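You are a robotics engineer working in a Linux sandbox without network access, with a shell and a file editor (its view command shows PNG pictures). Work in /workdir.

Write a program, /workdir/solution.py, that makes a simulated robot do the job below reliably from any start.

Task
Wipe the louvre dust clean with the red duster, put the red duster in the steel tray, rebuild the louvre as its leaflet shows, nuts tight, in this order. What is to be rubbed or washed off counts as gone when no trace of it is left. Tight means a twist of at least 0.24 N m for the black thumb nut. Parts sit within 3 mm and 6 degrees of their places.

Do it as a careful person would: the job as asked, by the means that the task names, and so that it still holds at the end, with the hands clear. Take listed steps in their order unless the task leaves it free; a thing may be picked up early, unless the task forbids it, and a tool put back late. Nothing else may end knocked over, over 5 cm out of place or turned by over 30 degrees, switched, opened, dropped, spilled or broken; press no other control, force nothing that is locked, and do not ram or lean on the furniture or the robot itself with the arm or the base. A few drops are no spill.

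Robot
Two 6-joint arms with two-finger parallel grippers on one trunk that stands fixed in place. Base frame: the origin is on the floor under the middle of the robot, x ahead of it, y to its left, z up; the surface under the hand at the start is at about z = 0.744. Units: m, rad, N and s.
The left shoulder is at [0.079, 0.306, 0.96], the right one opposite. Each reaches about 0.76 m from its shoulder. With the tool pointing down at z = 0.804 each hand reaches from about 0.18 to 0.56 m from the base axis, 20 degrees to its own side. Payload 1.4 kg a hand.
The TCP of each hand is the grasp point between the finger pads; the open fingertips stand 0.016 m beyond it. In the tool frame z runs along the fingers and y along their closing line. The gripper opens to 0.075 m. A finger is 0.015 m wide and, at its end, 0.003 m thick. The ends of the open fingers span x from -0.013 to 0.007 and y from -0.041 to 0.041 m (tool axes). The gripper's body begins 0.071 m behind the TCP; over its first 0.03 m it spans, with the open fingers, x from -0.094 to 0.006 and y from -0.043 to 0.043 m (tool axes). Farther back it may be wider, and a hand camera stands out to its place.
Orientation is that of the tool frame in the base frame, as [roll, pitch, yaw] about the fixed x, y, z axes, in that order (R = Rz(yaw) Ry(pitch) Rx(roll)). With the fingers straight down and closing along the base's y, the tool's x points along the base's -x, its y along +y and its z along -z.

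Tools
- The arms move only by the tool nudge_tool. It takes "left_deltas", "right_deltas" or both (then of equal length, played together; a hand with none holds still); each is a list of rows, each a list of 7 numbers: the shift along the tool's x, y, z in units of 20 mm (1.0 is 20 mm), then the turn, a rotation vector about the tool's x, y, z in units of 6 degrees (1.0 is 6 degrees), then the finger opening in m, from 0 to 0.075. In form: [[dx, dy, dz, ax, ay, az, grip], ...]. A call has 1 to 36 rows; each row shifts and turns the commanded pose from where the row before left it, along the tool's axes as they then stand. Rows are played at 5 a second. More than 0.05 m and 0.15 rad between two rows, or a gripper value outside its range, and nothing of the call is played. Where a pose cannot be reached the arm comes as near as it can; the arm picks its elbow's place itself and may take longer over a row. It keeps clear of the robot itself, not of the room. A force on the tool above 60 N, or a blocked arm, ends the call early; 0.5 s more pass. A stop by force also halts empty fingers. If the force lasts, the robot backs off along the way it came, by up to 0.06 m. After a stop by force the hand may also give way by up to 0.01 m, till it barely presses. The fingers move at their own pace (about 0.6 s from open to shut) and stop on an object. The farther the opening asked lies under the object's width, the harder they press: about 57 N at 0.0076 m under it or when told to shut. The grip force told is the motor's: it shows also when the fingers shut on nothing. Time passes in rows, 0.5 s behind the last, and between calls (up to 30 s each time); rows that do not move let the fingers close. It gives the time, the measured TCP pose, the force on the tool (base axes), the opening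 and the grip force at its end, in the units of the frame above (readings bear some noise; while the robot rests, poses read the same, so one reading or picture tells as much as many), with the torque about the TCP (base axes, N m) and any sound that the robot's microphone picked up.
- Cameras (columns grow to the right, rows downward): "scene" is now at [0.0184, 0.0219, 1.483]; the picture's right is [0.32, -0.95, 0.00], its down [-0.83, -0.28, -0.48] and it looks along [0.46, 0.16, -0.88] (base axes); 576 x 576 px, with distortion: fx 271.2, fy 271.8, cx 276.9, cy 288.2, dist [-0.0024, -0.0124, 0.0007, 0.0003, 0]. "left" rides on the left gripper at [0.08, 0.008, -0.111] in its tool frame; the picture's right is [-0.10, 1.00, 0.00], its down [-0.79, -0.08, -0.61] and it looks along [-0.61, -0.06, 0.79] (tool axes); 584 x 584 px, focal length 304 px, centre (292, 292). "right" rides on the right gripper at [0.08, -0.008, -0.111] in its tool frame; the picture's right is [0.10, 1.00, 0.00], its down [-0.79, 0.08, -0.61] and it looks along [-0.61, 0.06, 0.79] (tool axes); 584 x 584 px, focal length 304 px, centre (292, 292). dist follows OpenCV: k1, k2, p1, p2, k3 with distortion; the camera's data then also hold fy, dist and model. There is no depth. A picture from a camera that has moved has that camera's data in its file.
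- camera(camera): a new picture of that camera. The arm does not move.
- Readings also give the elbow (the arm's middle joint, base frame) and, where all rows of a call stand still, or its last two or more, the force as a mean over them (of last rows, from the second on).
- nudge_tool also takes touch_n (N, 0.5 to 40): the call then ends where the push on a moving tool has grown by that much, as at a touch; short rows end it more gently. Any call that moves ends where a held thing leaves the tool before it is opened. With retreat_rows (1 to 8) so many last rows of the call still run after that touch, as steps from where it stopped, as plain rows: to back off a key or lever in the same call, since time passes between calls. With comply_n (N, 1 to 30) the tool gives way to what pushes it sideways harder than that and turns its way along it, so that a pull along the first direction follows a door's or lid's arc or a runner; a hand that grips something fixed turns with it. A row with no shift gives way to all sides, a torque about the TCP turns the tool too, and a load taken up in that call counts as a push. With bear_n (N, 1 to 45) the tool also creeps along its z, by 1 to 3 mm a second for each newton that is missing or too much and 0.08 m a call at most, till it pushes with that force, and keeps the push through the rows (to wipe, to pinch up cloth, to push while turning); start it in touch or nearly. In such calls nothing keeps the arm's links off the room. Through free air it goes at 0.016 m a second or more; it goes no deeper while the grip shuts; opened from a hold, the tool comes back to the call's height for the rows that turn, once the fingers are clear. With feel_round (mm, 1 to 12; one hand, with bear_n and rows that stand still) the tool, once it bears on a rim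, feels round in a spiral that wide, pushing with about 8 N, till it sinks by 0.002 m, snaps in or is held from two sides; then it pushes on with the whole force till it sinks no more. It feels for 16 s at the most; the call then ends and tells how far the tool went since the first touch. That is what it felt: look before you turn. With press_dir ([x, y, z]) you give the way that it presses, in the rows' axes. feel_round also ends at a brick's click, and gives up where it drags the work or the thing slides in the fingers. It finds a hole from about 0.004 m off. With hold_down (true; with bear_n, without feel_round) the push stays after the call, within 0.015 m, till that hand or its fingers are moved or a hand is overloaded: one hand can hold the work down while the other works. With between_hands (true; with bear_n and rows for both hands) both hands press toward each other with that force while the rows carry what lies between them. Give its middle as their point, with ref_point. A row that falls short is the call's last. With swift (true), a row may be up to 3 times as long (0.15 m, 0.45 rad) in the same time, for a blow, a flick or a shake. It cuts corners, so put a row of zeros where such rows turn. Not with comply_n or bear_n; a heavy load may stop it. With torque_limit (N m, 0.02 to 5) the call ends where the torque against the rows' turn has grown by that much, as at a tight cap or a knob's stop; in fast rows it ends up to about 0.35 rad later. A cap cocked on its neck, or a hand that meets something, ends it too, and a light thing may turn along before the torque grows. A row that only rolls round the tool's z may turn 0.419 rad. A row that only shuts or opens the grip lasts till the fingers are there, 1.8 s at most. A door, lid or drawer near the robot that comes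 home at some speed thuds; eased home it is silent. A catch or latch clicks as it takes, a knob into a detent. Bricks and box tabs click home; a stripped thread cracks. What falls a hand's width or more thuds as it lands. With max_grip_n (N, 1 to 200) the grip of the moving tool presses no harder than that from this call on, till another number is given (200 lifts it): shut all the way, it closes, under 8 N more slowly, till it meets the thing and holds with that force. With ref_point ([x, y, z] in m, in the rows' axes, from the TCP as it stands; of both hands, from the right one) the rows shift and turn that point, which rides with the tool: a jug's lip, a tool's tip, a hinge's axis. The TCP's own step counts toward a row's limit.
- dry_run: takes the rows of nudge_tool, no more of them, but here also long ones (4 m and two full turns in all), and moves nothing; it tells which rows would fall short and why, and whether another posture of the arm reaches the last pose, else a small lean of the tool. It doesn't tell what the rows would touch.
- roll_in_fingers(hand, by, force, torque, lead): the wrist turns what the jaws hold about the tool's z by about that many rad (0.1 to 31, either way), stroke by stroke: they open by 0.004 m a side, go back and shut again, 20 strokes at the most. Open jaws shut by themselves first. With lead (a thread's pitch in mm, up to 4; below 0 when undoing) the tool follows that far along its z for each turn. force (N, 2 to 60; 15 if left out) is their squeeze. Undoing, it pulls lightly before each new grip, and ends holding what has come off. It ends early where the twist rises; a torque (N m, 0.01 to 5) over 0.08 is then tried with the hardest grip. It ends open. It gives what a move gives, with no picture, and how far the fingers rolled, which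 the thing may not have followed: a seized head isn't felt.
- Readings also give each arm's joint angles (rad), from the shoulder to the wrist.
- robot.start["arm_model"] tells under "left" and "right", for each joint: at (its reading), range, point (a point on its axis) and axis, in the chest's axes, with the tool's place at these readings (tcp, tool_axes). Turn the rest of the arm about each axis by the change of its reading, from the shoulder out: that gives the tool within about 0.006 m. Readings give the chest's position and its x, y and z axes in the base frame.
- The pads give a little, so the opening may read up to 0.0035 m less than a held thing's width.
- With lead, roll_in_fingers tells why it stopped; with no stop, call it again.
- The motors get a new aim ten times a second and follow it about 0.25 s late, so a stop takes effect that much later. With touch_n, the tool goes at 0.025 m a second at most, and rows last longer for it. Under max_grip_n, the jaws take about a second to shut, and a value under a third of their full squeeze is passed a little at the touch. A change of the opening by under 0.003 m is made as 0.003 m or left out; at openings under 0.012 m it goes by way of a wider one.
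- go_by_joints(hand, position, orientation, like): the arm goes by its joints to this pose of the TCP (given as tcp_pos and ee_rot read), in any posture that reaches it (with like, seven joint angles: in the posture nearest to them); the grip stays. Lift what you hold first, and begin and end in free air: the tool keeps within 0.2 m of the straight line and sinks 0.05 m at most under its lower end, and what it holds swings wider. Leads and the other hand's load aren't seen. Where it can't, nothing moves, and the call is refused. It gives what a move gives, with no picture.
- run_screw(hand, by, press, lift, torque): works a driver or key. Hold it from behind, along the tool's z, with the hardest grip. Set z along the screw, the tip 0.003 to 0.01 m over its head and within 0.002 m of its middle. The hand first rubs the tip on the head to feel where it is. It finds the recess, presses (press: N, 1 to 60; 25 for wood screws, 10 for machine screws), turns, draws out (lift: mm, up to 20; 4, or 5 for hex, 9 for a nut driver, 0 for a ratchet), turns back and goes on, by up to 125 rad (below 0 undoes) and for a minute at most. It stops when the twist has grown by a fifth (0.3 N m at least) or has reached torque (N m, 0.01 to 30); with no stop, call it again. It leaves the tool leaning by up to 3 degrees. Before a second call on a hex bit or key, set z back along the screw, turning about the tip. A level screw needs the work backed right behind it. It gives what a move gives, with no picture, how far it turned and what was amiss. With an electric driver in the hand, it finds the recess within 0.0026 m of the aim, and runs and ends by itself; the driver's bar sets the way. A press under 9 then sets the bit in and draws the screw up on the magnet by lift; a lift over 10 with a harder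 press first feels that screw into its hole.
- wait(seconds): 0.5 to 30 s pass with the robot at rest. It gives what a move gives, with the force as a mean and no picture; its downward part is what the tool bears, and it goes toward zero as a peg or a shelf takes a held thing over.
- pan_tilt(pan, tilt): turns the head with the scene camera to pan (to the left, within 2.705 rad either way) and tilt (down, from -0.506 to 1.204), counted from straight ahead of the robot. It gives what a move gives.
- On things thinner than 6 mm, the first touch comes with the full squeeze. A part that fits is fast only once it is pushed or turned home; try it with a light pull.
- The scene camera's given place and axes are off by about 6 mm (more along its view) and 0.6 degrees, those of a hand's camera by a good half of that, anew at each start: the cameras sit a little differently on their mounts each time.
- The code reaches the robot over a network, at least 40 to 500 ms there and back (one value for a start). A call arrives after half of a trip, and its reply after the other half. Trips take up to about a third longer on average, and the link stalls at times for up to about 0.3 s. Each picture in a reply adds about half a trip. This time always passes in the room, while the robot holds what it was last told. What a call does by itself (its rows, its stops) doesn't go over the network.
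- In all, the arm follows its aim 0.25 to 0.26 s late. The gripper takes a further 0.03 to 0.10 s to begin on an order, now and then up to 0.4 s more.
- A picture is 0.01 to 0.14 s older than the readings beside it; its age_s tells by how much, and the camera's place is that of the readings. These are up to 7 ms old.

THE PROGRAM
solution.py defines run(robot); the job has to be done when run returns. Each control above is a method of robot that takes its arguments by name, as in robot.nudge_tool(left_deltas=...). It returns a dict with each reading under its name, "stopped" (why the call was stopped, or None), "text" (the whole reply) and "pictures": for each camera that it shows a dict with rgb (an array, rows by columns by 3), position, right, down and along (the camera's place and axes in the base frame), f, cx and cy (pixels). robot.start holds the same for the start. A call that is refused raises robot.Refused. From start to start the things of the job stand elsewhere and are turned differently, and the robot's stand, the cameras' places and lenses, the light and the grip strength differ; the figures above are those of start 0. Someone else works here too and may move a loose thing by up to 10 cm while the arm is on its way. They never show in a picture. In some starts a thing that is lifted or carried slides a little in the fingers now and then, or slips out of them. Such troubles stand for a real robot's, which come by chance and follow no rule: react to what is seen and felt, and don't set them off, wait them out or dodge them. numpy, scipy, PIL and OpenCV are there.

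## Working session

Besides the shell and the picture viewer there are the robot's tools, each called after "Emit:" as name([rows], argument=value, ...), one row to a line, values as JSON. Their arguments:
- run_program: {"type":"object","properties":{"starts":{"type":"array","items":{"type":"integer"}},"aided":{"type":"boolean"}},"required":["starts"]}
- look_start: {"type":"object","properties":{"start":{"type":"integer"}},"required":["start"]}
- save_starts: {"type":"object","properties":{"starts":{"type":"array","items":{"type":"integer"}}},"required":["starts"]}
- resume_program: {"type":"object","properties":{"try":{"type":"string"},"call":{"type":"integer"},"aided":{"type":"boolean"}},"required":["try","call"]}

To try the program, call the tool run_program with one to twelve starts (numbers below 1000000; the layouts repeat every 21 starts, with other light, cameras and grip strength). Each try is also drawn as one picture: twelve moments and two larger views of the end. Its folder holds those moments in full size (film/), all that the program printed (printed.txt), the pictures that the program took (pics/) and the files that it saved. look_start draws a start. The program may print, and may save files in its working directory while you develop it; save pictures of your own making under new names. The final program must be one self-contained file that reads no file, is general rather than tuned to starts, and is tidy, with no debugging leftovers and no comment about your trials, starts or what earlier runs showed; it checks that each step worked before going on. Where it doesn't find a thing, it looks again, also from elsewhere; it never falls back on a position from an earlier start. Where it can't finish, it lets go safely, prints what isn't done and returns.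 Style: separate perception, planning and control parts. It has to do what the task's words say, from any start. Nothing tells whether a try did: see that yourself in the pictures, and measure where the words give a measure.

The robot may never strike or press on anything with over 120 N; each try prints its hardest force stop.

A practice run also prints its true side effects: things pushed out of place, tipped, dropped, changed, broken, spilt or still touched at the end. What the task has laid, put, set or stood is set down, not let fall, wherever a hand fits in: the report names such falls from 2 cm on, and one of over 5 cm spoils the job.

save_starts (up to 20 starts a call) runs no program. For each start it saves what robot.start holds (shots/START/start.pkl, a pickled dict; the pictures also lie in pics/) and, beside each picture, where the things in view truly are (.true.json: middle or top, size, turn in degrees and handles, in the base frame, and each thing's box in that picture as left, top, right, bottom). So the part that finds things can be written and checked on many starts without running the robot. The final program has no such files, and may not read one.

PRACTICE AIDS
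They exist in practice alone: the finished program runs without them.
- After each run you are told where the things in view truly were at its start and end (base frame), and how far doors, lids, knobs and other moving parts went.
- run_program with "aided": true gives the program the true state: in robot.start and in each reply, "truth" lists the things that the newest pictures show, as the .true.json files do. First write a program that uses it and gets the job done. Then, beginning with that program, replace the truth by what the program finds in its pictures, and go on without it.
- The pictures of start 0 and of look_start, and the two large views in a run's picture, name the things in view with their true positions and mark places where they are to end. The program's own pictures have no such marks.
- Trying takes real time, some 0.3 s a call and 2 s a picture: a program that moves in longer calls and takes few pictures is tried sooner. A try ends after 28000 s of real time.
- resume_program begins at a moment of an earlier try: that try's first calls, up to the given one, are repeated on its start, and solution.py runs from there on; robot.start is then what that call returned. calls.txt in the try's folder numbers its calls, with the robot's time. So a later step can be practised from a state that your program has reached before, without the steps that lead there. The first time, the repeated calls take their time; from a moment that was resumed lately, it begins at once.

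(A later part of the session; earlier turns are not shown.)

```bash
cd /workdir && cat src/60_room.py src/70_arm.py src/80_cell.py
```

```text
# ======================================================================================================
# Planning: what stands in the room, and how to keep clear of it
# ======================================================================================================


class Thing:
    """A part and where it was last seen."""

    def __init__(self, part, place):
        self.part, self.place, self.fitted = part, place, False

    def box(self, margin=0.0):
        return self.part.box(self.place, margin)


class Room:
    """All that a hand must not run into, as blocks."""

    BODY_MARGIN = 0.006
    WRIST_RADIUS = 0.045

    def __init__(self, base):
        self.platform = Box(base @ pose([0.03, 0, 0.895]), (0.23, 0.83, 0.04))
        self.table = np.array([-0.15, 0.3, -0.4, 0.4])
        self.leaflet, self.idle_arm, self.holders, self.things = [], [], [], []

    def all_of(self, part, fitted=False):
        return [thing for thing in self.things if thing.part is part and thing.fitted == fitted]

    def tall_blocks(self):
        """The leaflet, the robot itself, and the walls, which may begin right behind the table and to its left."""
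        walls = [Box.between(-2, 2, self.table[3] + 0.01, 2, -1, 2), Box.between(self.table[1] + 0.01, 2, -2, 2, -1, 2)]
        return walls + self.leaflet + self.idle_arm + [self.platform]

    def blocks(self, without=()):
        loose = [thing.box() for thing in self.things if thing not in without]
        return self.tall_blocks() + FRAME_BLOCKS + STUD_BLOCKS + FRAME_FEET + self.holders + loose

    @staticmethod
    def distance(points, blocks, limit=0.07):
        """For each row of points, how near it comes to a block; nothing counts beyond the limit."""
        nearest = np.full(len(points), limit)
        middles = points.mean(1)
        sizes = norm(points - middles[:, None]).max(1)
        for block in blocks:
            near = block.distance(middles) < sizes + nearest
            if near.any():
                nearest[near] = np.minimum(nearest[near], block.distance(points[near]).min(1))
        return nearest

    def clearance(self, tools, opening, without=(), load=None, table=True):
        """How far the hand, and the points of a load in tool axes, stay from everything at each pose."""
        fingers, body = Hand.skin(opening)
        fingers, body = apply(tools, fingers if load is None else np.vstack([fingers, load])), apply(tools, body)
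        blocks = self.blocks(without)
        wrist = apply(tools, [Kinematics.TOOL_TO_WRIST, (-0.044, 0, -0.24)])
        gaps = [self.distance(fingers, blocks), self.distance(body, blocks) - self.BODY_MARGIN,
                self.distance(wrist, self.tall_blocks(), 0.12) - self.WRIST_RADIUS, body[..., 2].min(1) - TABLE - self.BODY_MARGIN]
        return np.min(gaps + [fingers[..., 2].min(1) - TABLE] * table, 0)


def eased(count):
    return (1 - np.cos(np.pi * np.arange(1, count + 1) / count)) / 2


def route(room, calibration, start, goal, opening, load=None):
    """Joint angles from start to goal, arched as little as keeps the hand clear; and how clear it stays."""
    shares = np.linspace(0, 1, 41)
    straight = start + np.outer(shares, goal - start)
    arch = np.sin(np.pi * shares)[:, None] ** 0.8
    best = None
    for lift, draw in ((0, 0), (0.08, 0), (0.16, 0), (0.16, 0.12), (0.3, 0.1), (0.3, 0.3), (0.45, 0.15), (0.5, 0.45), (0.7, 0.5)):
        path = straight + arch * [0, -lift, draw, lift - draw, 0, 0]
        path = np.clip(path, Kinematics.LOW + 0.02, Kinematics.HIGH - 0.02)
        tools = calibration.tool(path)
        gaps = room.clearance(tools, opening, load=load)
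        travel = np.r_[0, np.cumsum(norm(np.diff(place_of(tools), axis=0)))]
        wanted = np.minimum(0.025, np.minimum(gaps[0] + 0.15 * travel, gaps[-1] + 0.15 * (travel[-1] - travel)))
        lack = (wanted - gaps).max()
        if best is None or lack < best[0] - 0.001:
            best = lack, path, gaps.min()
        if lack < 0.002:
            break
    return best[1:]


def parking_place(room, calibration):
    """The hand drawn in beside its shoulder, swung as far outward as the room allows."""
    kinematics = calibration.kinematics
    swings = kinematics.side * np.arange(90, -21, -10) * DEG
    tools = pose(kinematics.root + np.c_[0.24 * np.cos(swings), 0.24 * np.sin(swings), np.full(len(swings), 0.03)],
                 tool_axes(swings, 5 * DEG))
    joints = kinematics.inverse(tools)
    gaps = np.minimum.accumulate(room.clearance(calibration.tool(joints), Hand.OPEN)[::-1])[::-1]
    return joints[np.argmax(gaps >= min(0.04, gaps.max()))]


def viewpoint(room, calibration, now, points, yaw=None, nearest=0.13, gap=0.03, load=None):
    """Joint angles from which the camera sees the points steeply and large; and a cost, infinite if there are none."""
    points = np.atleast_2d(points)
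    middle = points.mean(0)
    outward = middle - place_of(calibration.root)
    heading = np.arctan2(outward[1], outward[0])
    yaws, tilts, distances, leads = grid(heading + span(105, 15) * DEG, np.arange(0, 46, 9) * DEG,
                                         nearest * 1.2 ** np.arange(7), np.array([8, 16, 24]) * DEG)
    axes = tool_axes(yaws, tilts)
    rays = (axes @ np.c_[-np.sin(leads), 0 * leads, np.cos(leads)][..., None])[..., 0]
    tools = pose(middle - rays * distances[:, None] - axes @ place_of(calibration.mount), axes)
    joints = calibration.rough_joints(tools)
    seen = apply(inv(tools @ calibration.mount), points)
    seen = seen[..., :2] / np.maximum(seen[..., 2:], 1e-3)
    missed = ((np.abs(seen[..., 0]) > 0.88) | (seen[..., 1] < -0.88) | (seen[..., 1] > -0.17)).mean(1)
    costs = 1.5 * (tilts + leads) ** 2 + 1.5 * np.log(distances / nearest) + 8 * missed + 0.15 * norm(joints - now)
    costs += 0.2 * np.abs(yaws - heading) if yaw is None else np.abs(wrap(yaws - yaw))
    costs[(calibration.kinematics.slack(joints) < 0.08) | (norm(place_of(tools)[:, :2] - place_of(calibration.root)[:2]) < 0.17)] = np.inf
    for batch in np.array_split(np.argsort(costs)[:np.isfinite(costs).sum()], 12):
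        clear = batch[room.clearance(tools[batch], Hand.OPEN, load=load) > gap] if len(batch) else batch
        if len(clear):
            return joints[clear[0]], costs[clear[0]]
    return None, np.inf


# ======================================================================================================
# Control: moving one arm
# ======================================================================================================


class Trouble(Exception):
    """A step did not go as it should."""


class Arm:
    """Plays joint paths as rows of nudge_tool and keeps track of the commanded pose.

    The joints stick a few millimetres short of their aim. Rocking them ever less about the aim
    brings them to rest on it.
    """

    ROW_SHIFT, ROW_TURN, ROWS = 0.045, 0.14, 36
    ROCKING = np.array([0.6, 1, 1, -1, 1, 1])
    SETTLING = np.r_[np.linspace(0.022, 0.004, 8) * (-1) ** np.arange(8), 0]

    def __init__(self, robot, name, side):
        self.robot, self.name, self.kinematics = robot, name, Kinematics(side)
        self.calibration, self.whites, self.parked = None, [], False
        self.take(robot.start)
        self.aim, self.grip = self.reading, Hand.OPEN
        self.told_mount = inv(self.reading) @ Picture(robot.start["pictures"][name]).told

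    def take(self, reply):
        def value(key):
            return reply[f"{self.name}_{key}"]

        self.reading = pose(value("tcp_pos"), Rotation.from_euler("xyz", value("ee_rot")).as_matrix())
        self.q = self.kinematics.inverse(self.reading)
        self.opening, self.squeeze = value("gripper_width"), value("gripper_force")
        self.force, self.moment = np.array(value("wrist_force")), np.array(value("moment"))
        self.stopped = reply["stopped"]

    @property
    def tool(self):
        return self.calibration.tool(self.q)

    @property
    def aimed_joints(self):
        return self.kinematics.inverse(self.aim)

    def links(self):
        joints = apply(self.calibration.base(self.calibration.values), self.kinematics.chain(self.q)[0])
        return [(joints[i], joints[i + 1]) for i in (1, 2, 3)]

    def blocks(self):
        """The links and the hand, with some room round them."""
        hand = Box(self.tool @ pose([0.005, 0, 0.03]), (0.24, 0.15, 0.26))
        return [Box.round_line(a, b, 0.05) for a, b in self.links()] + [hand]

    def silhouette(self):
        """Convex sets of points that cover the arm in a picture."""
        ball = np.array([way for way in itertools.product((-1, 0, 1), repeat=3) if any(way)])
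        ball = 0.058 * ball / norm(ball)[:, None]
        hand = Hand.blocks_in_view(self.opening) + [Hand.MOTOR.corners(), np.vstack([Hand.CAMERA.corners(), Hand.MOTOR.corners()[:4]])]
        return [np.vstack([a + ball, b + ball]) for a, b in self.links()] + [apply(self.tool, points) for points in hand]

    def rows_to(self, joints, grips):
        aims, rows, last = self.kinematics.forward(joints), [], self.aim
        for aim, grip in zip(aims, grips):
            step = untwist(inv(last) @ aim)
            pieces = int(max(norm(step[3:]) / self.ROW_SHIFT, norm(step[:3]) / self.ROW_TURN)) + 1
            for piece in blend(last, aim, np.arange(1, pieces + 1) / pieces):
                step = untwist(inv(last) @ piece)
                rows.append(([*step[3:] / 0.02, *step[:3] / (6 * DEG), grip], piece))
                last = piece
        return rows

    def play(self, joints, grip=None, may_stop=False, **options):
        """Runs through joint angles, one row each. Tells whether all rows ran."""
        grips = np.broadcast_to(self.grip if grip is None else grip, len(joints)).clip(0, Hand.OPEN)
        rows = self.rows_to(np.asarray(joints), grips)
        self.parked = False
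        for first in range(0, len(rows), self.ROWS):
            deltas, aims = zip(*rows[first:first + self.ROWS])
            try:
                self.take(self.robot.nudge_tool(**{f"{self.name}_deltas": np.array(deltas).tolist()}, **options))
            except self.robot.Refused as refusal:
                raise Trouble(f"a move was refused: {refusal}") from None
            self.aim, self.grip = self.reading if self.stopped else aims[-1], deltas[-1][6]
            if self.stopped and may_stop:
                return False
            if self.stopped:
                raise Trouble(f"the {self.name} arm stopped: {self.stopped}")
        return True

    def paced(self, path, speed=1.0):
        """A dense joint path thinned out to rows that start and end gently."""
        steps = untwist(inv(self.kinematics.forward(path[:-1])) @ self.kinematics.forward(path[1:]))
        effort = np.r_[0, np.cumsum(np.maximum(norm(steps[:, 3:]) / self.ROW_SHIFT, norm(steps[:, :3]) / self.ROW_TURN) + 1e-9)]
        count = int(1.25 * effort[-1] / speed) + 2
        shares = 0.6 * np.arange(1, count + 1) / count + 0.4 * eased(count)
        return np.stack([np.interp(shares * effort[-1], effort, column) for column in path.T], 1)

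    def line(self, tool, step=0.012):
        """Rows along a straight line from the commanded pose to a true pose."""
        start = self.calibration.tool(self.aimed_joints)
        way = untwist(inv(start) @ tool)
        count = int(max(norm(way[3:]) / step, norm(way[:3]) / (6 * step))) + 1
        return self.calibration.joints(blend(start, tool, np.arange(1, count + 1) / count))

    def settling(self, joints):
        return joints + np.outer(self.SETTLING, self.ROCKING)

    def settle(self, tool, lead_in=(), tolerance=0.001, grip=None, tries=3):
        """Brings the tool to rest on a true pose in free air, after some rows that lead there."""
        joints = self.calibration.joints(tool)
        for _ in range(tries):
            self.play(np.vstack([*lead_in, self.settling(joints)]), grip)
            self.aim, lead_in = self.reading, ()
            miss = untwist(inv(tool) @ self.tool)
            if norm(miss[3:]) + 0.08 * norm(miss[:3]) < tolerance:
                break


# ======================================================================================================
# Control: looking, and moving through the room
# ======================================================================================================


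class Workplace:
    """The two arms, the cameras and what is known of the room. One arm works while the other is parked."""

    def __init__(self, robot):
        self.robot = robot
        self.arms = [Arm(robot, "left", 1), Arm(robot, "right", -1)]
        self.scene_whites, self.held = [], None
        self.base = inv(self.frame_in_base())
        self.room = Room(self.base)
        for arm in self.arms:
            mount = camera_mount(Picture(robot.start["pictures"][arm.name]), arm.reading, arm.opening)
            arm.calibration = Calibration(arm.kinematics, self.base, mount)
        self.room.table, self.room.leaflet = find_furniture(self.scene_picture(robot.start))

    def clear_view(self):
        """Parks both arms, turns the head to the frame and takes stock of the furniture."""
        frame = place_of(inv(self.base))
        self.robot.pan_tilt(pan=float(np.arctan2(frame[1], frame[0] + 0.05) / 2), tilt=1.0)
        for arm in self.arms[::-1]:
            self.park(arm)
        picture = self.scene_picture()
        table, self.room.leaflet = find_furniture(picture)
        if table[3] > self.room.table[3] + 0.05:
            self.arms[0].parked = False
        self.room.table = np.r_[table[0], max(table[1], self.room.table[1]), table[2], max(table[3], self.room.table[3])]
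        return picture if self.arms[0].parked else self.clear_view()

    def frame_in_base(self):
        place = find_frame(Picture(self.robot.start["pictures"]["scene"]))
        for pan in (0.0, 0.6, -0.6):
            if place is None:
                self.robot.pan_tilt(pan=pan, tilt=1.0)
                place = find_frame(Picture(self.robot.camera(camera="scene")["pictures"]["scene"]))
        if place is None:
            raise Trouble("the louvre's frame is not to be seen")
        return place

    def screens(self):
        """Blocks that may hide the frame's edges."""
        blocks = [thing.box(0.001) for thing in self.room.things if thing.place[2, 3] > -0.005]
        return blocks + [Box(raised(block.middle, 0.011), (0.009, 0.009, 0.022)) for block in STUD_BLOCKS]

    def register(self, picture, doubt, whites):
        """Sets a picture's camera pose by the frame's edges and its colours by the frame's white."""
        fit = Fit(picture, FRAME, pose(), doubt, picture.camera, self.screens())
        found = fit.matched > 40 and fit.share > 0.55
        if found:
            picture.camera = inv(fit.place) @ picture.camera
            white = white_in(picture, self.screens())
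            whites += [] if white is None else [white]
        picture.balance(np.median(whites, 0) if whites else np.ones(3))
        return fit if found else None

    def scene_picture(self, reply=None):
        picture = Picture((reply or self.robot.camera(camera="scene"))["pictures"]["scene"])
        picture.camera = self.base @ picture.told
        picture.cover(self.arms[0].silhouette() + self.arms[1].silhouette() + [self.room.platform.corners()], 6)
        self.register(picture, spread(0.5, 5), self.scene_whites)
        return picture

    def picture(self, arm):
        """A picture from a hand's camera. Each one that shows the frame also improves the arm's calibration."""
        picture = Picture(self.robot.camera(camera=arm.name)["pictures"][arm.name])
        arm.q = arm.kinematics.inverse(picture.told @ inv(arm.told_mount))
        picture.camera = arm.calibration.camera(arm.q)
        blocks = [apply(arm.tool, corners) for corners in Hand.blocks_in_view(arm.opening)]
        picture.cover(blocks, 3)
        picture.cover(self.other(arm).silhouette() + [self.room.platform.corners()], 10)
        fit = self.register(picture, 2.25 * arm.calibration.doubt(arm.q), arm.whites)
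        if fit:
            arm.calibration.learn(arm.q, picture.camera, fit.information)
        return picture

    def way_to(self, arm, joints, load=None, grip=None):
        """Rows that take an arm to these joint angles round all that stands in the room."""
        opening = max(arm.opening, grip or 0)
        path, gap = route(self.room, arm.calibration, arm.aimed_joints, joints, opening, load)
        return arm.paced(path, 1.0 if load is None else 0.7)

    def park(self, arm):
        if not arm.parked:
            self.room.idle_arm = self.other(arm).blocks()
            arm.play(self.way_to(arm, parking_place(self.room, arm.calibration)))
            arm.parked = True
        self.room.idle_arm = arm.blocks()

    def other(self, arm):
        return self.arms[arm is self.arms[0]]

    def use(self, arm):
        """Clears the way for an arm, and calibrates it before its first work."""
        self.park(self.other(arm))
        if not arm.calibration.views:
            self.calibrate(arm)

    def look(self, arm, points, **wishes):
        joints, _ = viewpoint(self.room, arm.calibration, arm.q, points, **wishes)
        if joints is None:
            raise Trouble(f"the {arm.name} hand finds no place to look from")
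        arm.play(self.way_to(arm, joints, grip=Hand.OPEN), Hand.OPEN)
        return self.picture(arm)

    def calibrate(self, arm):
        outward = -place_of(arm.calibration.root)
        heading, side = np.arctan2(outward[1], outward[0]), arm.kinematics.side
        whole = [(-0.1, -0.13, 0), (-0.1, 0.13, 0), (0.15, 0.13, 0), (0.15, -0.13, 0)]
        self.look(arm, whole, nearest=0.3, gap=0.06)
        for u, v, turn, nearest in ((0.06, 0.1, 55, 0.2), (-0.04, 0.1, -15, 0.17), (0.05, -0.06, -55, 0.2), (0.1, 0, 10, 0.24)):
            self.look(arm, (u, side * v, 0), yaw=heading + side * turn * DEG, nearest=nearest, gap=0.04)
        if len(arm.calibration.views) < 3:
            raise Trouble(f"the {arm.name} camera does not find the frame")
```

```bash
cd /workdir && cat dev/log.py dev/dv.py dev/e6.py dev/t7.py dev/build.py
```

```text
import pickle as _pk,time as _time,os as _os,traceback as _tb
np.set_printoptions(precision=2,suppress=True,linewidth=200)
SC=np.array([57.3]*3+[1000]*3)
_LOG=open('log.txt','w');_N=[0];_PICS=[];_T0=_time.time();_CELL=[None]
def LOG(*a): print(f'[{_N[0]}]',*a,file=_LOG,flush=True)
def P6(T): return np.r_[place_of(T)*1000,yaw_of(T)/DEG].round(1)
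def TL(T):
    R=T[:3,:3];yaw=np.arctan2(-R[0,1],R[1,1]);return f'{(place_of(T)*1000).round(1)} yaw {yaw/DEG:.1f} tilt {np.arcsin(np.clip(-R[2,0],-1,1))/DEG:.1f} roll {np.arcsin(R[2,1])/DEG:.1f}'
class Spy:
    def __init__(s,robot): s.r=robot;s.start=robot.start;s.Refused=robot.Refused;s.truth={};s.note(robot.start)
    def note(s,r):
        for t in r.get('truth',[]): s.truth[(t['name'],tuple(np.round(t.get('centre') or t['top'],2)))]=t
    def __getattr__(s,n):
        f=getattr(s.r,n)
        def g(**k):
            try: r=f(**k)
            except Exception as e: LOG('REFUSED',n,e);raise
            _N[0]+=1;s.note(r);s.last=r
            if r.get('stopped'): LOG('STOPPED',n,r['stopped'],{a:b for a,b in k.items() if 'deltas' not in a})
            for line in r['text'].split('\n'):
                key=line.split(':')[0]
                if not(key in r and key not in('sound',) or line.startswith(('t:','truth')) or not line.strip()) and n!='camera': LOG('TEXT',line[:300])
            return r
        return g
def wrap_method(cls,name,after):
    f=getattr(cls,name)
    def g(self,*a,**k):
        r=f(self,*a,**k);after(self,r,*a,**k);return r
    setattr(cls,name,g)
def _keep(cell,p,*a,**k):
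    name=a[0].name if a and isinstance(a[0],Arm) else 'scene';arm=a[0] if name!='scene' else None
    _PICS.append(dict(n=_N[0],cam=name,camera=p.camera,blind=np.packbits(p.blind>0),shape=p.blind.shape,white=np.median((arm.whites if arm else cell.scene_whites) or [np.ones(3)],0),tool=arm.tool if arm else None,opening=arm.opening if arm else None,things=[(t.part.name,t.place,t.fitted) for t in cell.room.things],fits=[]));p.rec=_PICS[-1];_CELL[0]=cell
    if arm: LOG('pic',name,TL(arm.tool),'frame',getattr(p,'frame',None),'rest',arm.calibration.rest*SC)
wrap_method(Workplace,'picture',_keep);wrap_method(Workplace,'scene_picture',_keep)
def _fit(f,r,picture,shape,*a,**k):
    if shape is FRAME: picture.frame=(f.matched,f.seen)
    elif hasattr(picture,'rec') and hasattr(shape,'name'): picture.rec['fits'].append((shape.name,f.place,f.matched,f.seen))
wrap_method(Fit,'__init__',_fit)
def dump(robot,**extra):
    c=_CELL[0];_pk.dump(dict(pics=_PICS,truth=list(robot.truth.values()),base=c and c.base,table=c and c.room.table,leaflet=c and [(b.middle,b.half) for b in c.room.leaflet],**extra),open('data.pkl','wb'))
import subprocess,sys,pickle,glob,json,time
subprocess.run([sys.executable,'/workdir/dev/build.py','lib'])
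from lib import *
from snaps import sheet,load
np.set_printoptions(precision=2,suppress=True,linewidth=200)
def shot(i):
    s=pickle.load(open(f'/workdir/shots/{i}/start.pkl','rb'));T={}
    for f in glob.glob(f'/workdir/shots/{i}/pics/*.true.json'):
        d=json.load(open(f))
        for t in (d if isinstance(d,list) else d.get('things',d)): T[(t['name'],tuple(t.get('centre') or t['top']))]=t
    s['truth']=list(T.values());return s
def true_frame(truth):
    d=[t for t in truth if t['name']=='louvre dust']
    if not d: return None
    d=d[0];return flat_pose(*d['centre'],wrap((d['yaw']+90)*DEG,np.pi))@pose([-0.135,0,-0.0005])
def dots(img,pic,points,col=(255,0,0),sc=1,r=12):
    for u,v in pic.project(points):
        if abs(u)<2000 and abs(v)<2000: cv2.circle(img,(int(((u+.5)*sc-.5)*16),int(((v+.5)*sc-.5)*16)),r,col,-1,cv2.LINE_AA,4)
    return img
def canvas(pic,sc=1,blind=False):
    o=np.clip(pic.raw,0,255)
    if blind: o=o+(pic.blind[...,None]>0)*np.array([0,0,60])
    return cv2.resize(np.clip(o,0,255).astype(np.uint8),None,fx=sc,fy=sc,interpolation=cv2.INTER_CUBIC)
def show_fit(img,f,col=(255,0,0),sc=1):
    P=apply(f.pivot,f.points);return dots(img,f.picture,P[f.picture.shows(P)],col,sc)
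from PIL import Image
def rawpic(run,n):
    d=json.load(open(f'/workdir/runs/{run}/pics/{n}.json'));d['rgb']=np.array(Image.open(f'/workdir/runs/{run}/pics/{n}.png').convert('RGB'));return d
rd=lambda r,h:pose(r[h+'_tcp_pos'],Rotation.from_euler('xyz',r[h+'_ee_rot']).as_matrix())
def wires(img,pic,lines,col=(255,0,0),sc=1):
    for L in lines: cv2.polylines(img,[(((pic.project(np.array(L))+.5)*sc-.5)*16).astype(np.int32)],False,col,1,cv2.LINE_AA,4)
    return img
def boxlines(b):
    c=b.corners();return [c[[i,j]] for i in range(8) for j in range(i+1,8) if bin(i^j).count('1')==1]
def rundir(run): return glob.glob(f'/workdir/runs/{run}')[0].split('/')[-1]
def data(run):
    d=pickle.load(open(f'/workdir/runs/{rundir(run)}/data.pkl','rb'))
    fs=[f.split('/')[-1][:-4] for f in glob.glob(f'/workdir/runs/{rundir(run)}/pics/*.png')];fs=sorted((f for f in fs if int(f.split('_')[0])),key=lambda f:int(f.split('_')[0]))
    live=[r for r in d['pics'] if r['n']]
    if len(fs)!=len(live): print('file count differs',len(fs),len(live))
    for r,f in zip(live,fs): r['file']=f
    d['pics']=[r for r in live if 'file' in r];return d
def getpic(run,rec):
    p=Picture(rawpic(rundir(run),rec['file']));p.camera=rec['camera'];p.blind=np.unpackbits(rec['blind'])[:np.prod(rec['shape'])].reshape(rec['shape']);p.balance(rec['white']);return p
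def label(o,t): cv2.putText(o,str(t),(4,18),0,0.6,(255,255,0),2);return o
def run(robot):
    robot=Spy(robot)
    try:
        c=Workplace(robot);L,R=c.arms
        c.clear_view();LOG(c.room.table)
        d=[t for t in robot.truth.values() if t['name']=='louvre dust'][0];Fi=inv(flat_pose(*d['centre'],wrap((d['yaw']+90)*DEG,np.pi))@pose([-0.135,0,-0.0005]))
        def P(name):
            out=[]
            for t in robot.truth.values():
                if t['name']==name:
                    T=Fi@flat_pose(*(t.get('centre') or t['top'])[:2],t['foot_top_z'][1] if 'foot_top_z' in t else 0.76,(t.get('yaw',0)+90*(name=='washed vane'))*DEG);out.append(T)
            return out
        c.room.holders=[Box.between(-0.16,0.3,-0.6,0.6,-0.04,0.01)]
        ends=lambda T,l:apply(T,[(-l,0,0),(l,0,0)])
        for arm in(L,R):
            c.use(arm);todo=[]
            if arm is L: todo+=[(np.array([(u+a,v+b,TABLE) for a in(-.13,.13) for b in(-.13,.13)]),0.3,None) for u,v in((0,0.42),(0.25,0.35))]
            for name,pts,near,yaw in todo and [('survey',)+t for t in todo] or []: c.look(arm,pts,nearest=near);_PICS[-1]['name']=name
            va=P('washed vane');todo=[]
            for s in(1,-1):
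                v=[T for T in va if T[1,3]*s>0]
                if v: todo.append(('rack',ends(v[0],0.084),0.13,wrap(yaw_of(v[0]),np.pi)))
            for n,l in(('trim strip',0.163),('tie bar',0.14),('red duster',0.07),('steel tray',0.07),('black thumb nut',0.02)):
                if P(n): todo.append((n,ends(P(n)[-1],l),0.13,None))
            todo.append(('dust',np.array([(0.135,-0.11,0),(0.135,0.11,0)]),0.13,None))
            for name,pts,near,yaw in todo:
                ds=[norm((pts.mean(0)-place_of(a.calibration.root))[:2]) for a in c.arms]
                if c.arms[np.argmin(ds)] is arm: c.look(arm,pts,nearest=near,yaw=yaw);_PICS[-1]['name']=name
    except Exception: LOG(_tb.format_exc());print(_tb.format_exc()[-300:])
    dump(robot,cal=[(a.calibration.values,a.calibration.mount) for a in _CELL[0].arms])
from dv import *
import sys
LV={VANE:-0.0025,BAR:TABLE+0.016,STRIP:TABLE+0.018,NUT:TABLE+0.013,TRAY:TABLE+0.02};YW={VANE:(-.6,.6),BAR:(0.7,2.45),STRIP:(-.6,.6),NUT:(0,0),TRAY:(-1.57,1.57)}
MO={VANE:9,BAR:1,STRIP:2,NUT:4,TRAY:1};CO={VANE:(255,0,0),BAR:(255,255,0),STRIP:(255,128,0),NUT:(0,255,255),TRAY:(255,0,255)}
ims=[]
for run in sys.argv[1:]:
    d=data(run);leaf=[Box(m@pose([0,0,h[2]]),2*h) for m,h in d['leaflet']]
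    for r in d['pics']:
        if not(r.get('name') or r['cam']=='scene') or r.get('name')=='dust': continue
        p=getpic(run,r);o=canvas(p);t0=time.time();out=[]
        for P,S in SEARCHES.items():
            fs=S.fits(p,LV[P],(-0.16,0.45,-0.61,0.61),YW[P],MO[P],leaf+[Box(b.middle@pose([0,0,b.half[2]+0.001]),2*b.half+0.002) for b in FRAME_BLOCKS])
            for f in fs: show_fit(o,f,CO[P])
            if fs: out.append(P.name[:6]+':'+' '.join(f'{f.place[0,3]*1000:.0f},{f.place[1,3]*1000:.0f}({f.share*10:.0f})' for f in fs))
        print(r['n'],r.get('name'),round(time.time()-t0,1),*out);ims.append(label(o,r['n'])[:400])
sheet(ims,'a',4,0.75)
"""build.py [devfile ...]: concatenates src/*.py (and dev files) into solution.py; lib.py always gets src alone."""
import glob,sys
src=''.join(open(f).read() for f in sorted(glob.glob('/workdir/src/*.py')))
open('/workdir/dev/lib.py','w').write(src)
if sys.argv[1:]!=['lib']:
    open('/workdir/solution.py','w').write(src+''.join('\n\n'+(open('/workdir/dev/'+f).read() if f.endswith('.py') else f+'\n') for f in sys.argv[1:]))
```

View /workdir/start0/pics/000_scene.png

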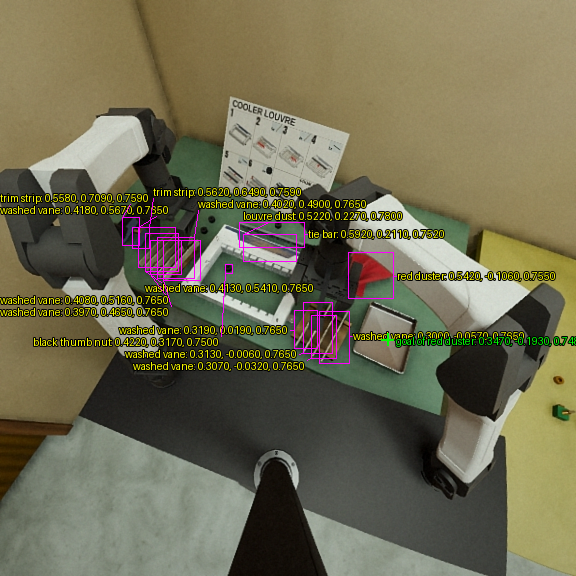

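```bash
cd /workdir/dev && cat snaps.py && cat > t8.py <<'E'
from dv import *
ims=[]
for run in ('008_start4','008_start5'):
    d=data(run)
    for r in d['pics']:
        if r.get('name') in('red duster','steel tray','dust','black thumb nut'):
            p=getpic(run,r);ims.append(label(canvas(p),f"{r['n']} {r['name']}"))
    print([ {k:v for k,v in t.items() if k!='box'} for t in d['truth'] if t['name'] in('steel tray','red duster','louvre dust','goal of red duster')][:8])
sheet(ims,'a',4,0.8)
E
rm -f ../v/a.png; python t8.py
```

```text
import pickle,glob,numpy as np,cv2
def load(run):
    return [dict(pickle.load(open(f,'rb')),file=f) for f in sorted(glob.glob(f'/workdir/runs/{run}*/snap*.pkl'))]
def sheet(ims,out,cols=3,sc=1,rot=False):
    ims=[cv2.resize(i,None,fx=sc,fy=sc,interpolation=cv2.INTER_CUBIC if sc>=1 else cv2.INTER_AREA) for i in ims]
    if rot: ims=[i[::-1,::-1] for i in ims]
    h=max(i.shape[0] for i in ims);w=max(i.shape[1] for i in ims)
    M=np.zeros((h*((len(ims)+cols-1)//cols),w*cols,3),np.uint8)
    for k,i in enumerate(ims): M[k//cols*h:k//cols*h+i.shape[0],k%cols*w:k%cols*w+i.shape[1]]=i if i.ndim==3 else i[...,None]
    cv2.imwrite('/workdir/v/'+out+'.png',M[...,::-1])
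def scatter(x,y,xl,yl,w=300,h=200,t=''):
    o=np.full((h,w,3),255,np.uint8);f=lambda a,b:(int((a+xl)/2/xl*w),int((yl-b)/2/yl*h))
    for g in np.arange(-100,100,10): cv2.line(o,f(g,-yl),f(g,yl),(220,220,220) if g else (0,0,0));cv2.line(o,f(-xl,g),f(xl,g),(220,220,220) if g else (0,0,0))
    for a,b in zip(np.clip(x,-xl*.98,xl*.98),y): cv2.circle(o,f(a,b),2,(200,0,0),-1)
    cv2.putText(o,t,(3,12),0,0.4,(0,0,255));cv2.rectangle(o,(0,0),(w-1,h-1),(0,0,255));return o
[{'name': 'red duster', 'centre': [0.557, -0.413, 0.752], 'corners': [[0.49, -0.44, 0.757], [0.666, -0.46, 0.744], [0.574, -0.342, 0.751], [0.473, -0.389, 0.752]], 'top_z': 0.776, 'own_corners': [[0.574, -0.342, 0.751], [0.588, -0.407, 0.742], [0.666, -0.46, 0.744], [0.535, -0.357, 0.752]], 'lies_open': 0.34}, {'name': 'louvre dust', 'centre': [0.581, -0.15, 0.778], 'size': [0.22, 0.04, 0.001], 'yaw': -101.0, 'tilt': 0, 'foot_top_z': [0.777, 0.778]}, {'name': 'steel tray', 'top': [0.362, -0.579, 0.745], 'size': [0.128, 0.158], 'yaw': -88.0}]
[{'name': 'red duster', 'centre': [0.548, 0.13, 0.76], 'corners': [[0.629, 0.067, 0.752], [0.591, 0.196, 0.748], [0.473, 0.187, 0.763], [0.499, 0.07, 0.749]], 'top_z': 0.79, 'own_corners': [[0.467, 0.152, 0.758], [0.519, 0.087, 0.748], [0.565, 0.037, 0.758], [0.633, 0.162, 0.751]], 'lies_open': 0.43}, {'name': 'louvre dust', 'centre': [0.443, 0.412, 0.784], 'size': [0.22, 0.04, 0.001], 'yaw': -76.0, 'tilt': 0, 'foot_top_z': [0.783, 0.784]}, {'name': 'steel tray', 'top': [0.415, -0.033, 0.751], 'size': [0.128, 0.158], 'yaw': -86.0}]
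```

View /workdir/v/a.png

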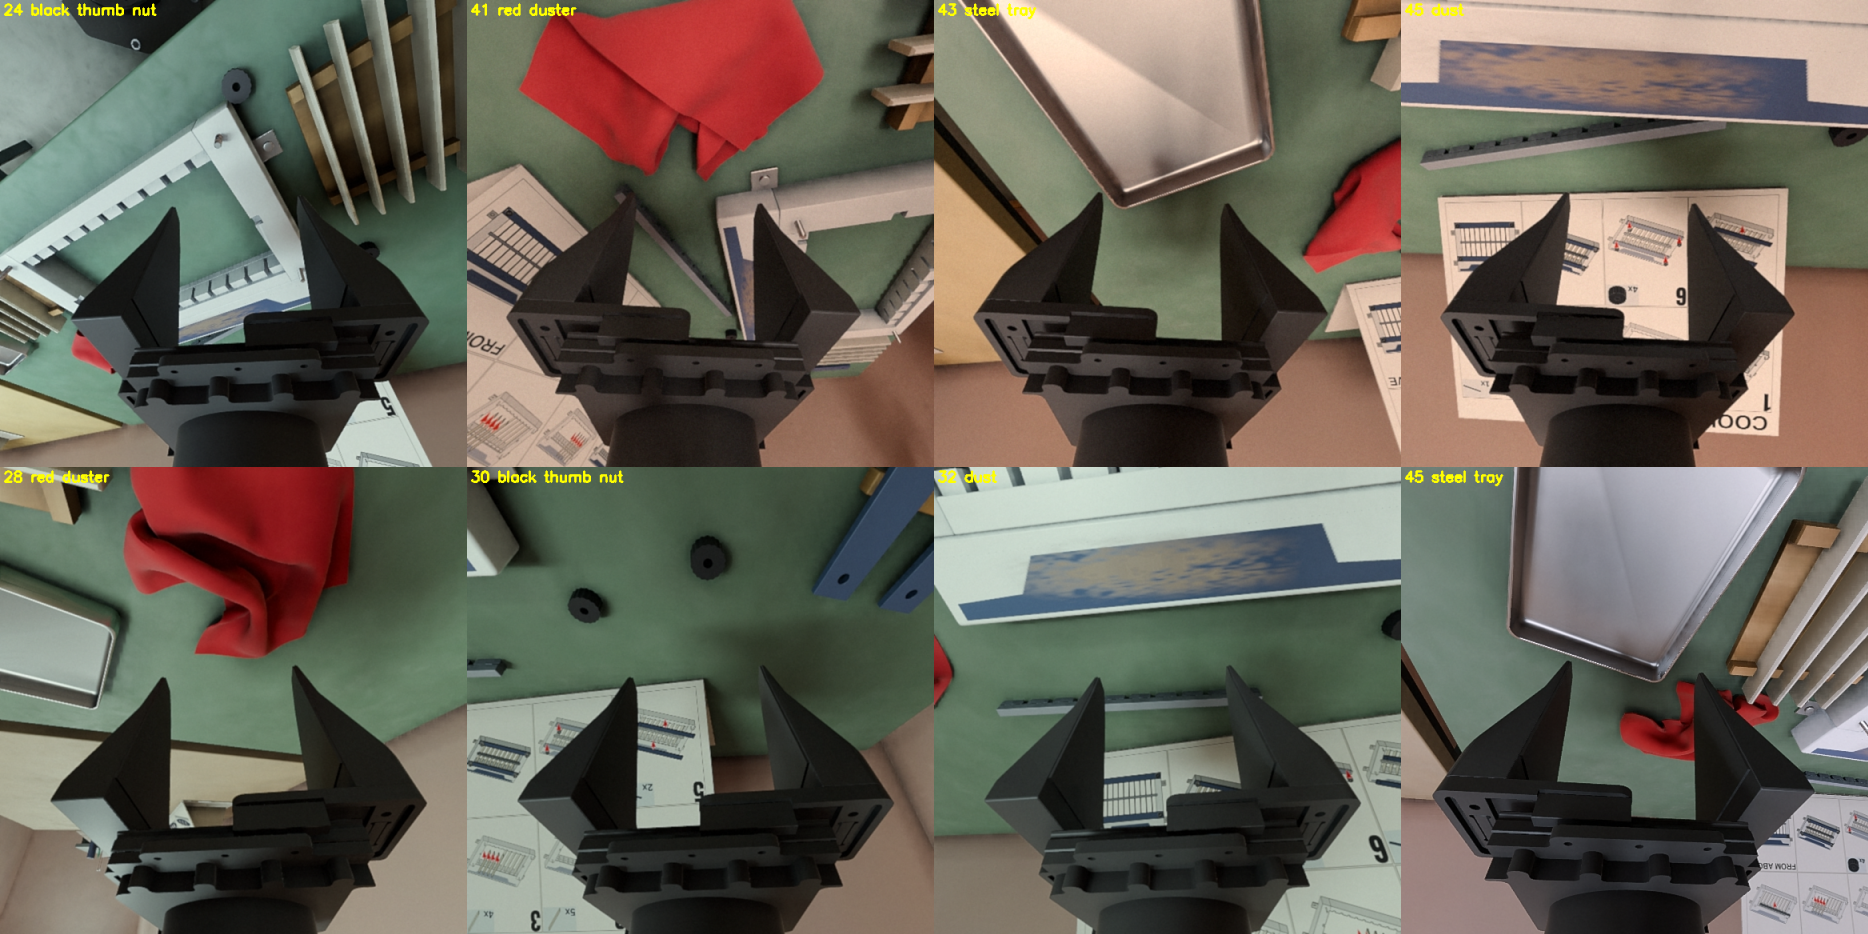

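```bash
cd /workdir && cat > dev/e7.py <<'E'
def run(robot):
    robot=Spy(robot);out=[]
    try:
        c=Workplace(robot);L,R=c.arms
        c.clear_view();a=L;c.room.holders=[Box.between(-0.16,0.3,-0.6,0.6,-0.04,0.01)];c.park(R)
        D=np.array([5,13,8,7,8,8])*1e-3*np.array([1,1,1,-1,1,1])
        h=np.arctan2(*-place_of(a.calibration.root)[1::-1])
        for u,v,yaw,tilt in((0,0.05,0,10),(0.08,-0.1,h/DEG-40,22),(-0.05,0.2,30,0)):
            T=pose([u,v,0.11],tool_axes(yaw*DEG,tilt*DEG))
            a.play(c.way_to(a,a.calibration.joints(T)))
            for mode,k in(('d',0),('d',0.8),('d',1.2),('d',1.6),('d',2.0),('s',0.6),('s',1.0),('b',1.0)):
                a.settle(T,[a.line(T)],tries=1);e=[untwist(T@inv(T)) ];row=[]
                err=lambda G:np.r_[(place_of(a.tool)-place_of(G))*1000,rotvec(a.tool[:3,:3]@G[:3,:3].T)/DEG]
                row.append(err(T));last=T
                for dz in(0.015,0.04):
                    G=raised(T,-dz);n=6
                    J=a.calibration.joints(blend(last,G,np.arange(1,n+1)/n));J0=a.calibration.joints(last)
                    sg=np.clip((J[-1]-J0)/0.006,-1,1)*np.abs(D)
                    if mode=='d': rows=np.vstack([J,J[-1],J[-1],J[-1]])+np.outer(np.r_[(-1.0)**np.arange(n+2),0]*k,D)
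                    elif mode=='s': rows=J+sg*k
                    else: rows=np.vstack([J,J[-1],J[-1],J[-1]])+np.outer(np.r_[(-1.0)**np.arange(n+2),0]*k,D)+sg*0.4
                    a.play(rows);row.append(err(G));last=G;out.append((mode,k,a.q-J[-1],J[-1]-J0))
                LOG(mode,k,*[r.round(1) for r in row],' dq',((a.q-J[-1])*1000).round(0))
            LOG('move',((J[-1]-J0)*1000).round(0))
    except Exception: LOG(_tb.format_exc());print(_tb.format_exc()[-300:])
E
python dev/build.py log.py e7.py
```

```text
(no output)
```

Emit:
run_program(starts=[0], aided=true)

```text
start 0: the program ran to its end; ended at 204 s after 79 calls; force stops 0; side effects: none; picture: runs/009_start0/film.png
truly, at the start (base frame, m): red duster middle [0.542, -0.106, 0.755], its own corners [[0.494, 0.003, 0.748], [0.482, -0.106, 0.744], [0.627, -0.159, 0.745], [0.552, -0.115, 0.749]], 45% lying open; louvre dust middle [0.522, 0.227, 0.78], turned -97.0 degrees; steel tray top [0.347, -0.193, 0.748], turned -98.0 degrees; washed vane middle [0.418, 0.567, 0.765], turned -102.0 degrees; washed vane middle [0.413, 0.541, 0.765], turned -102.0 degrees; washed vane middle [0.408, 0.516, 0.765], turned -102.0 degrees; washed vane middle [0.402, 0.49, 0.765], turned -102.0 degrees; washed vane middle [0.397, 0.465, 0.765], turned -102.0 degrees; washed vane middle [0.319, 0.019, 0.765], turned -104.0 degrees; washed vane middle [0.313, -0.006, 0.765], turned -104.0 degrees; washed vane middle [0.307, -0.032, 0.765], turned -104.0 degrees; washed vane middle [0.3, -0.057, 0.765], turned -104.0 degrees; tie bar middle [0.592, 0.211, 0.752], turned -95.0 degrees; trim strip middle [0.558, 0.709, 0.759], turned 4.0 degrees; trim strip middle [0.562, 0.649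, 0.759], turned 4.0 degrees; black thumb nut middle [0.422, 0.317, 0.75], turned 9.0 degrees
truly, at the end (base frame, m): red duster middle [0.542, -0.106, 0.755], its own corners [[0.494, 0.003, 0.748], [0.482, -0.106, 0.744], [0.627, -0.159, 0.745], [0.552, -0.115, 0.749]], 45% lying open; louvre dust middle [0.522, 0.227, 0.78], turned -97.0 degrees; steel tray top [0.347, -0.193, 0.748], turned -98.0 degrees; washed vane middle [0.418, 0.567, 0.765], turned -102.0 degrees; washed vane middle [0.413, 0.541, 0.765], turned -102.0 degrees; washed vane middle [0.408, 0.516, 0.765], turned -102.0 degrees; washed vane middle [0.402, 0.49, 0.765], turned -102.0 degrees; washed vane middle [0.397, 0.465, 0.765], turned -102.0 degrees; washed vane middle [0.319, 0.019, 0.765], turned -104.0 degrees; washed vane middle [0.313, -0.006, 0.765], turned -104.0 degrees; washed vane middle [0.307, -0.032, 0.765], turned -104.0 degrees; washed vane middle [0.3, -0.057, 0.765], turned -104.0 degrees; tie bar middle [0.592, 0.211, 0.752], turned -95.0 degrees; trim strip middle [0.558, 0.709, 0.759], turned 4.0 degrees; trim strip middle [0.562, 0.649, 0.759], turned 4.0 degrees; black thumb nut middle [0.422, 0.317, 0.75], turned 9.0 degrees
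```

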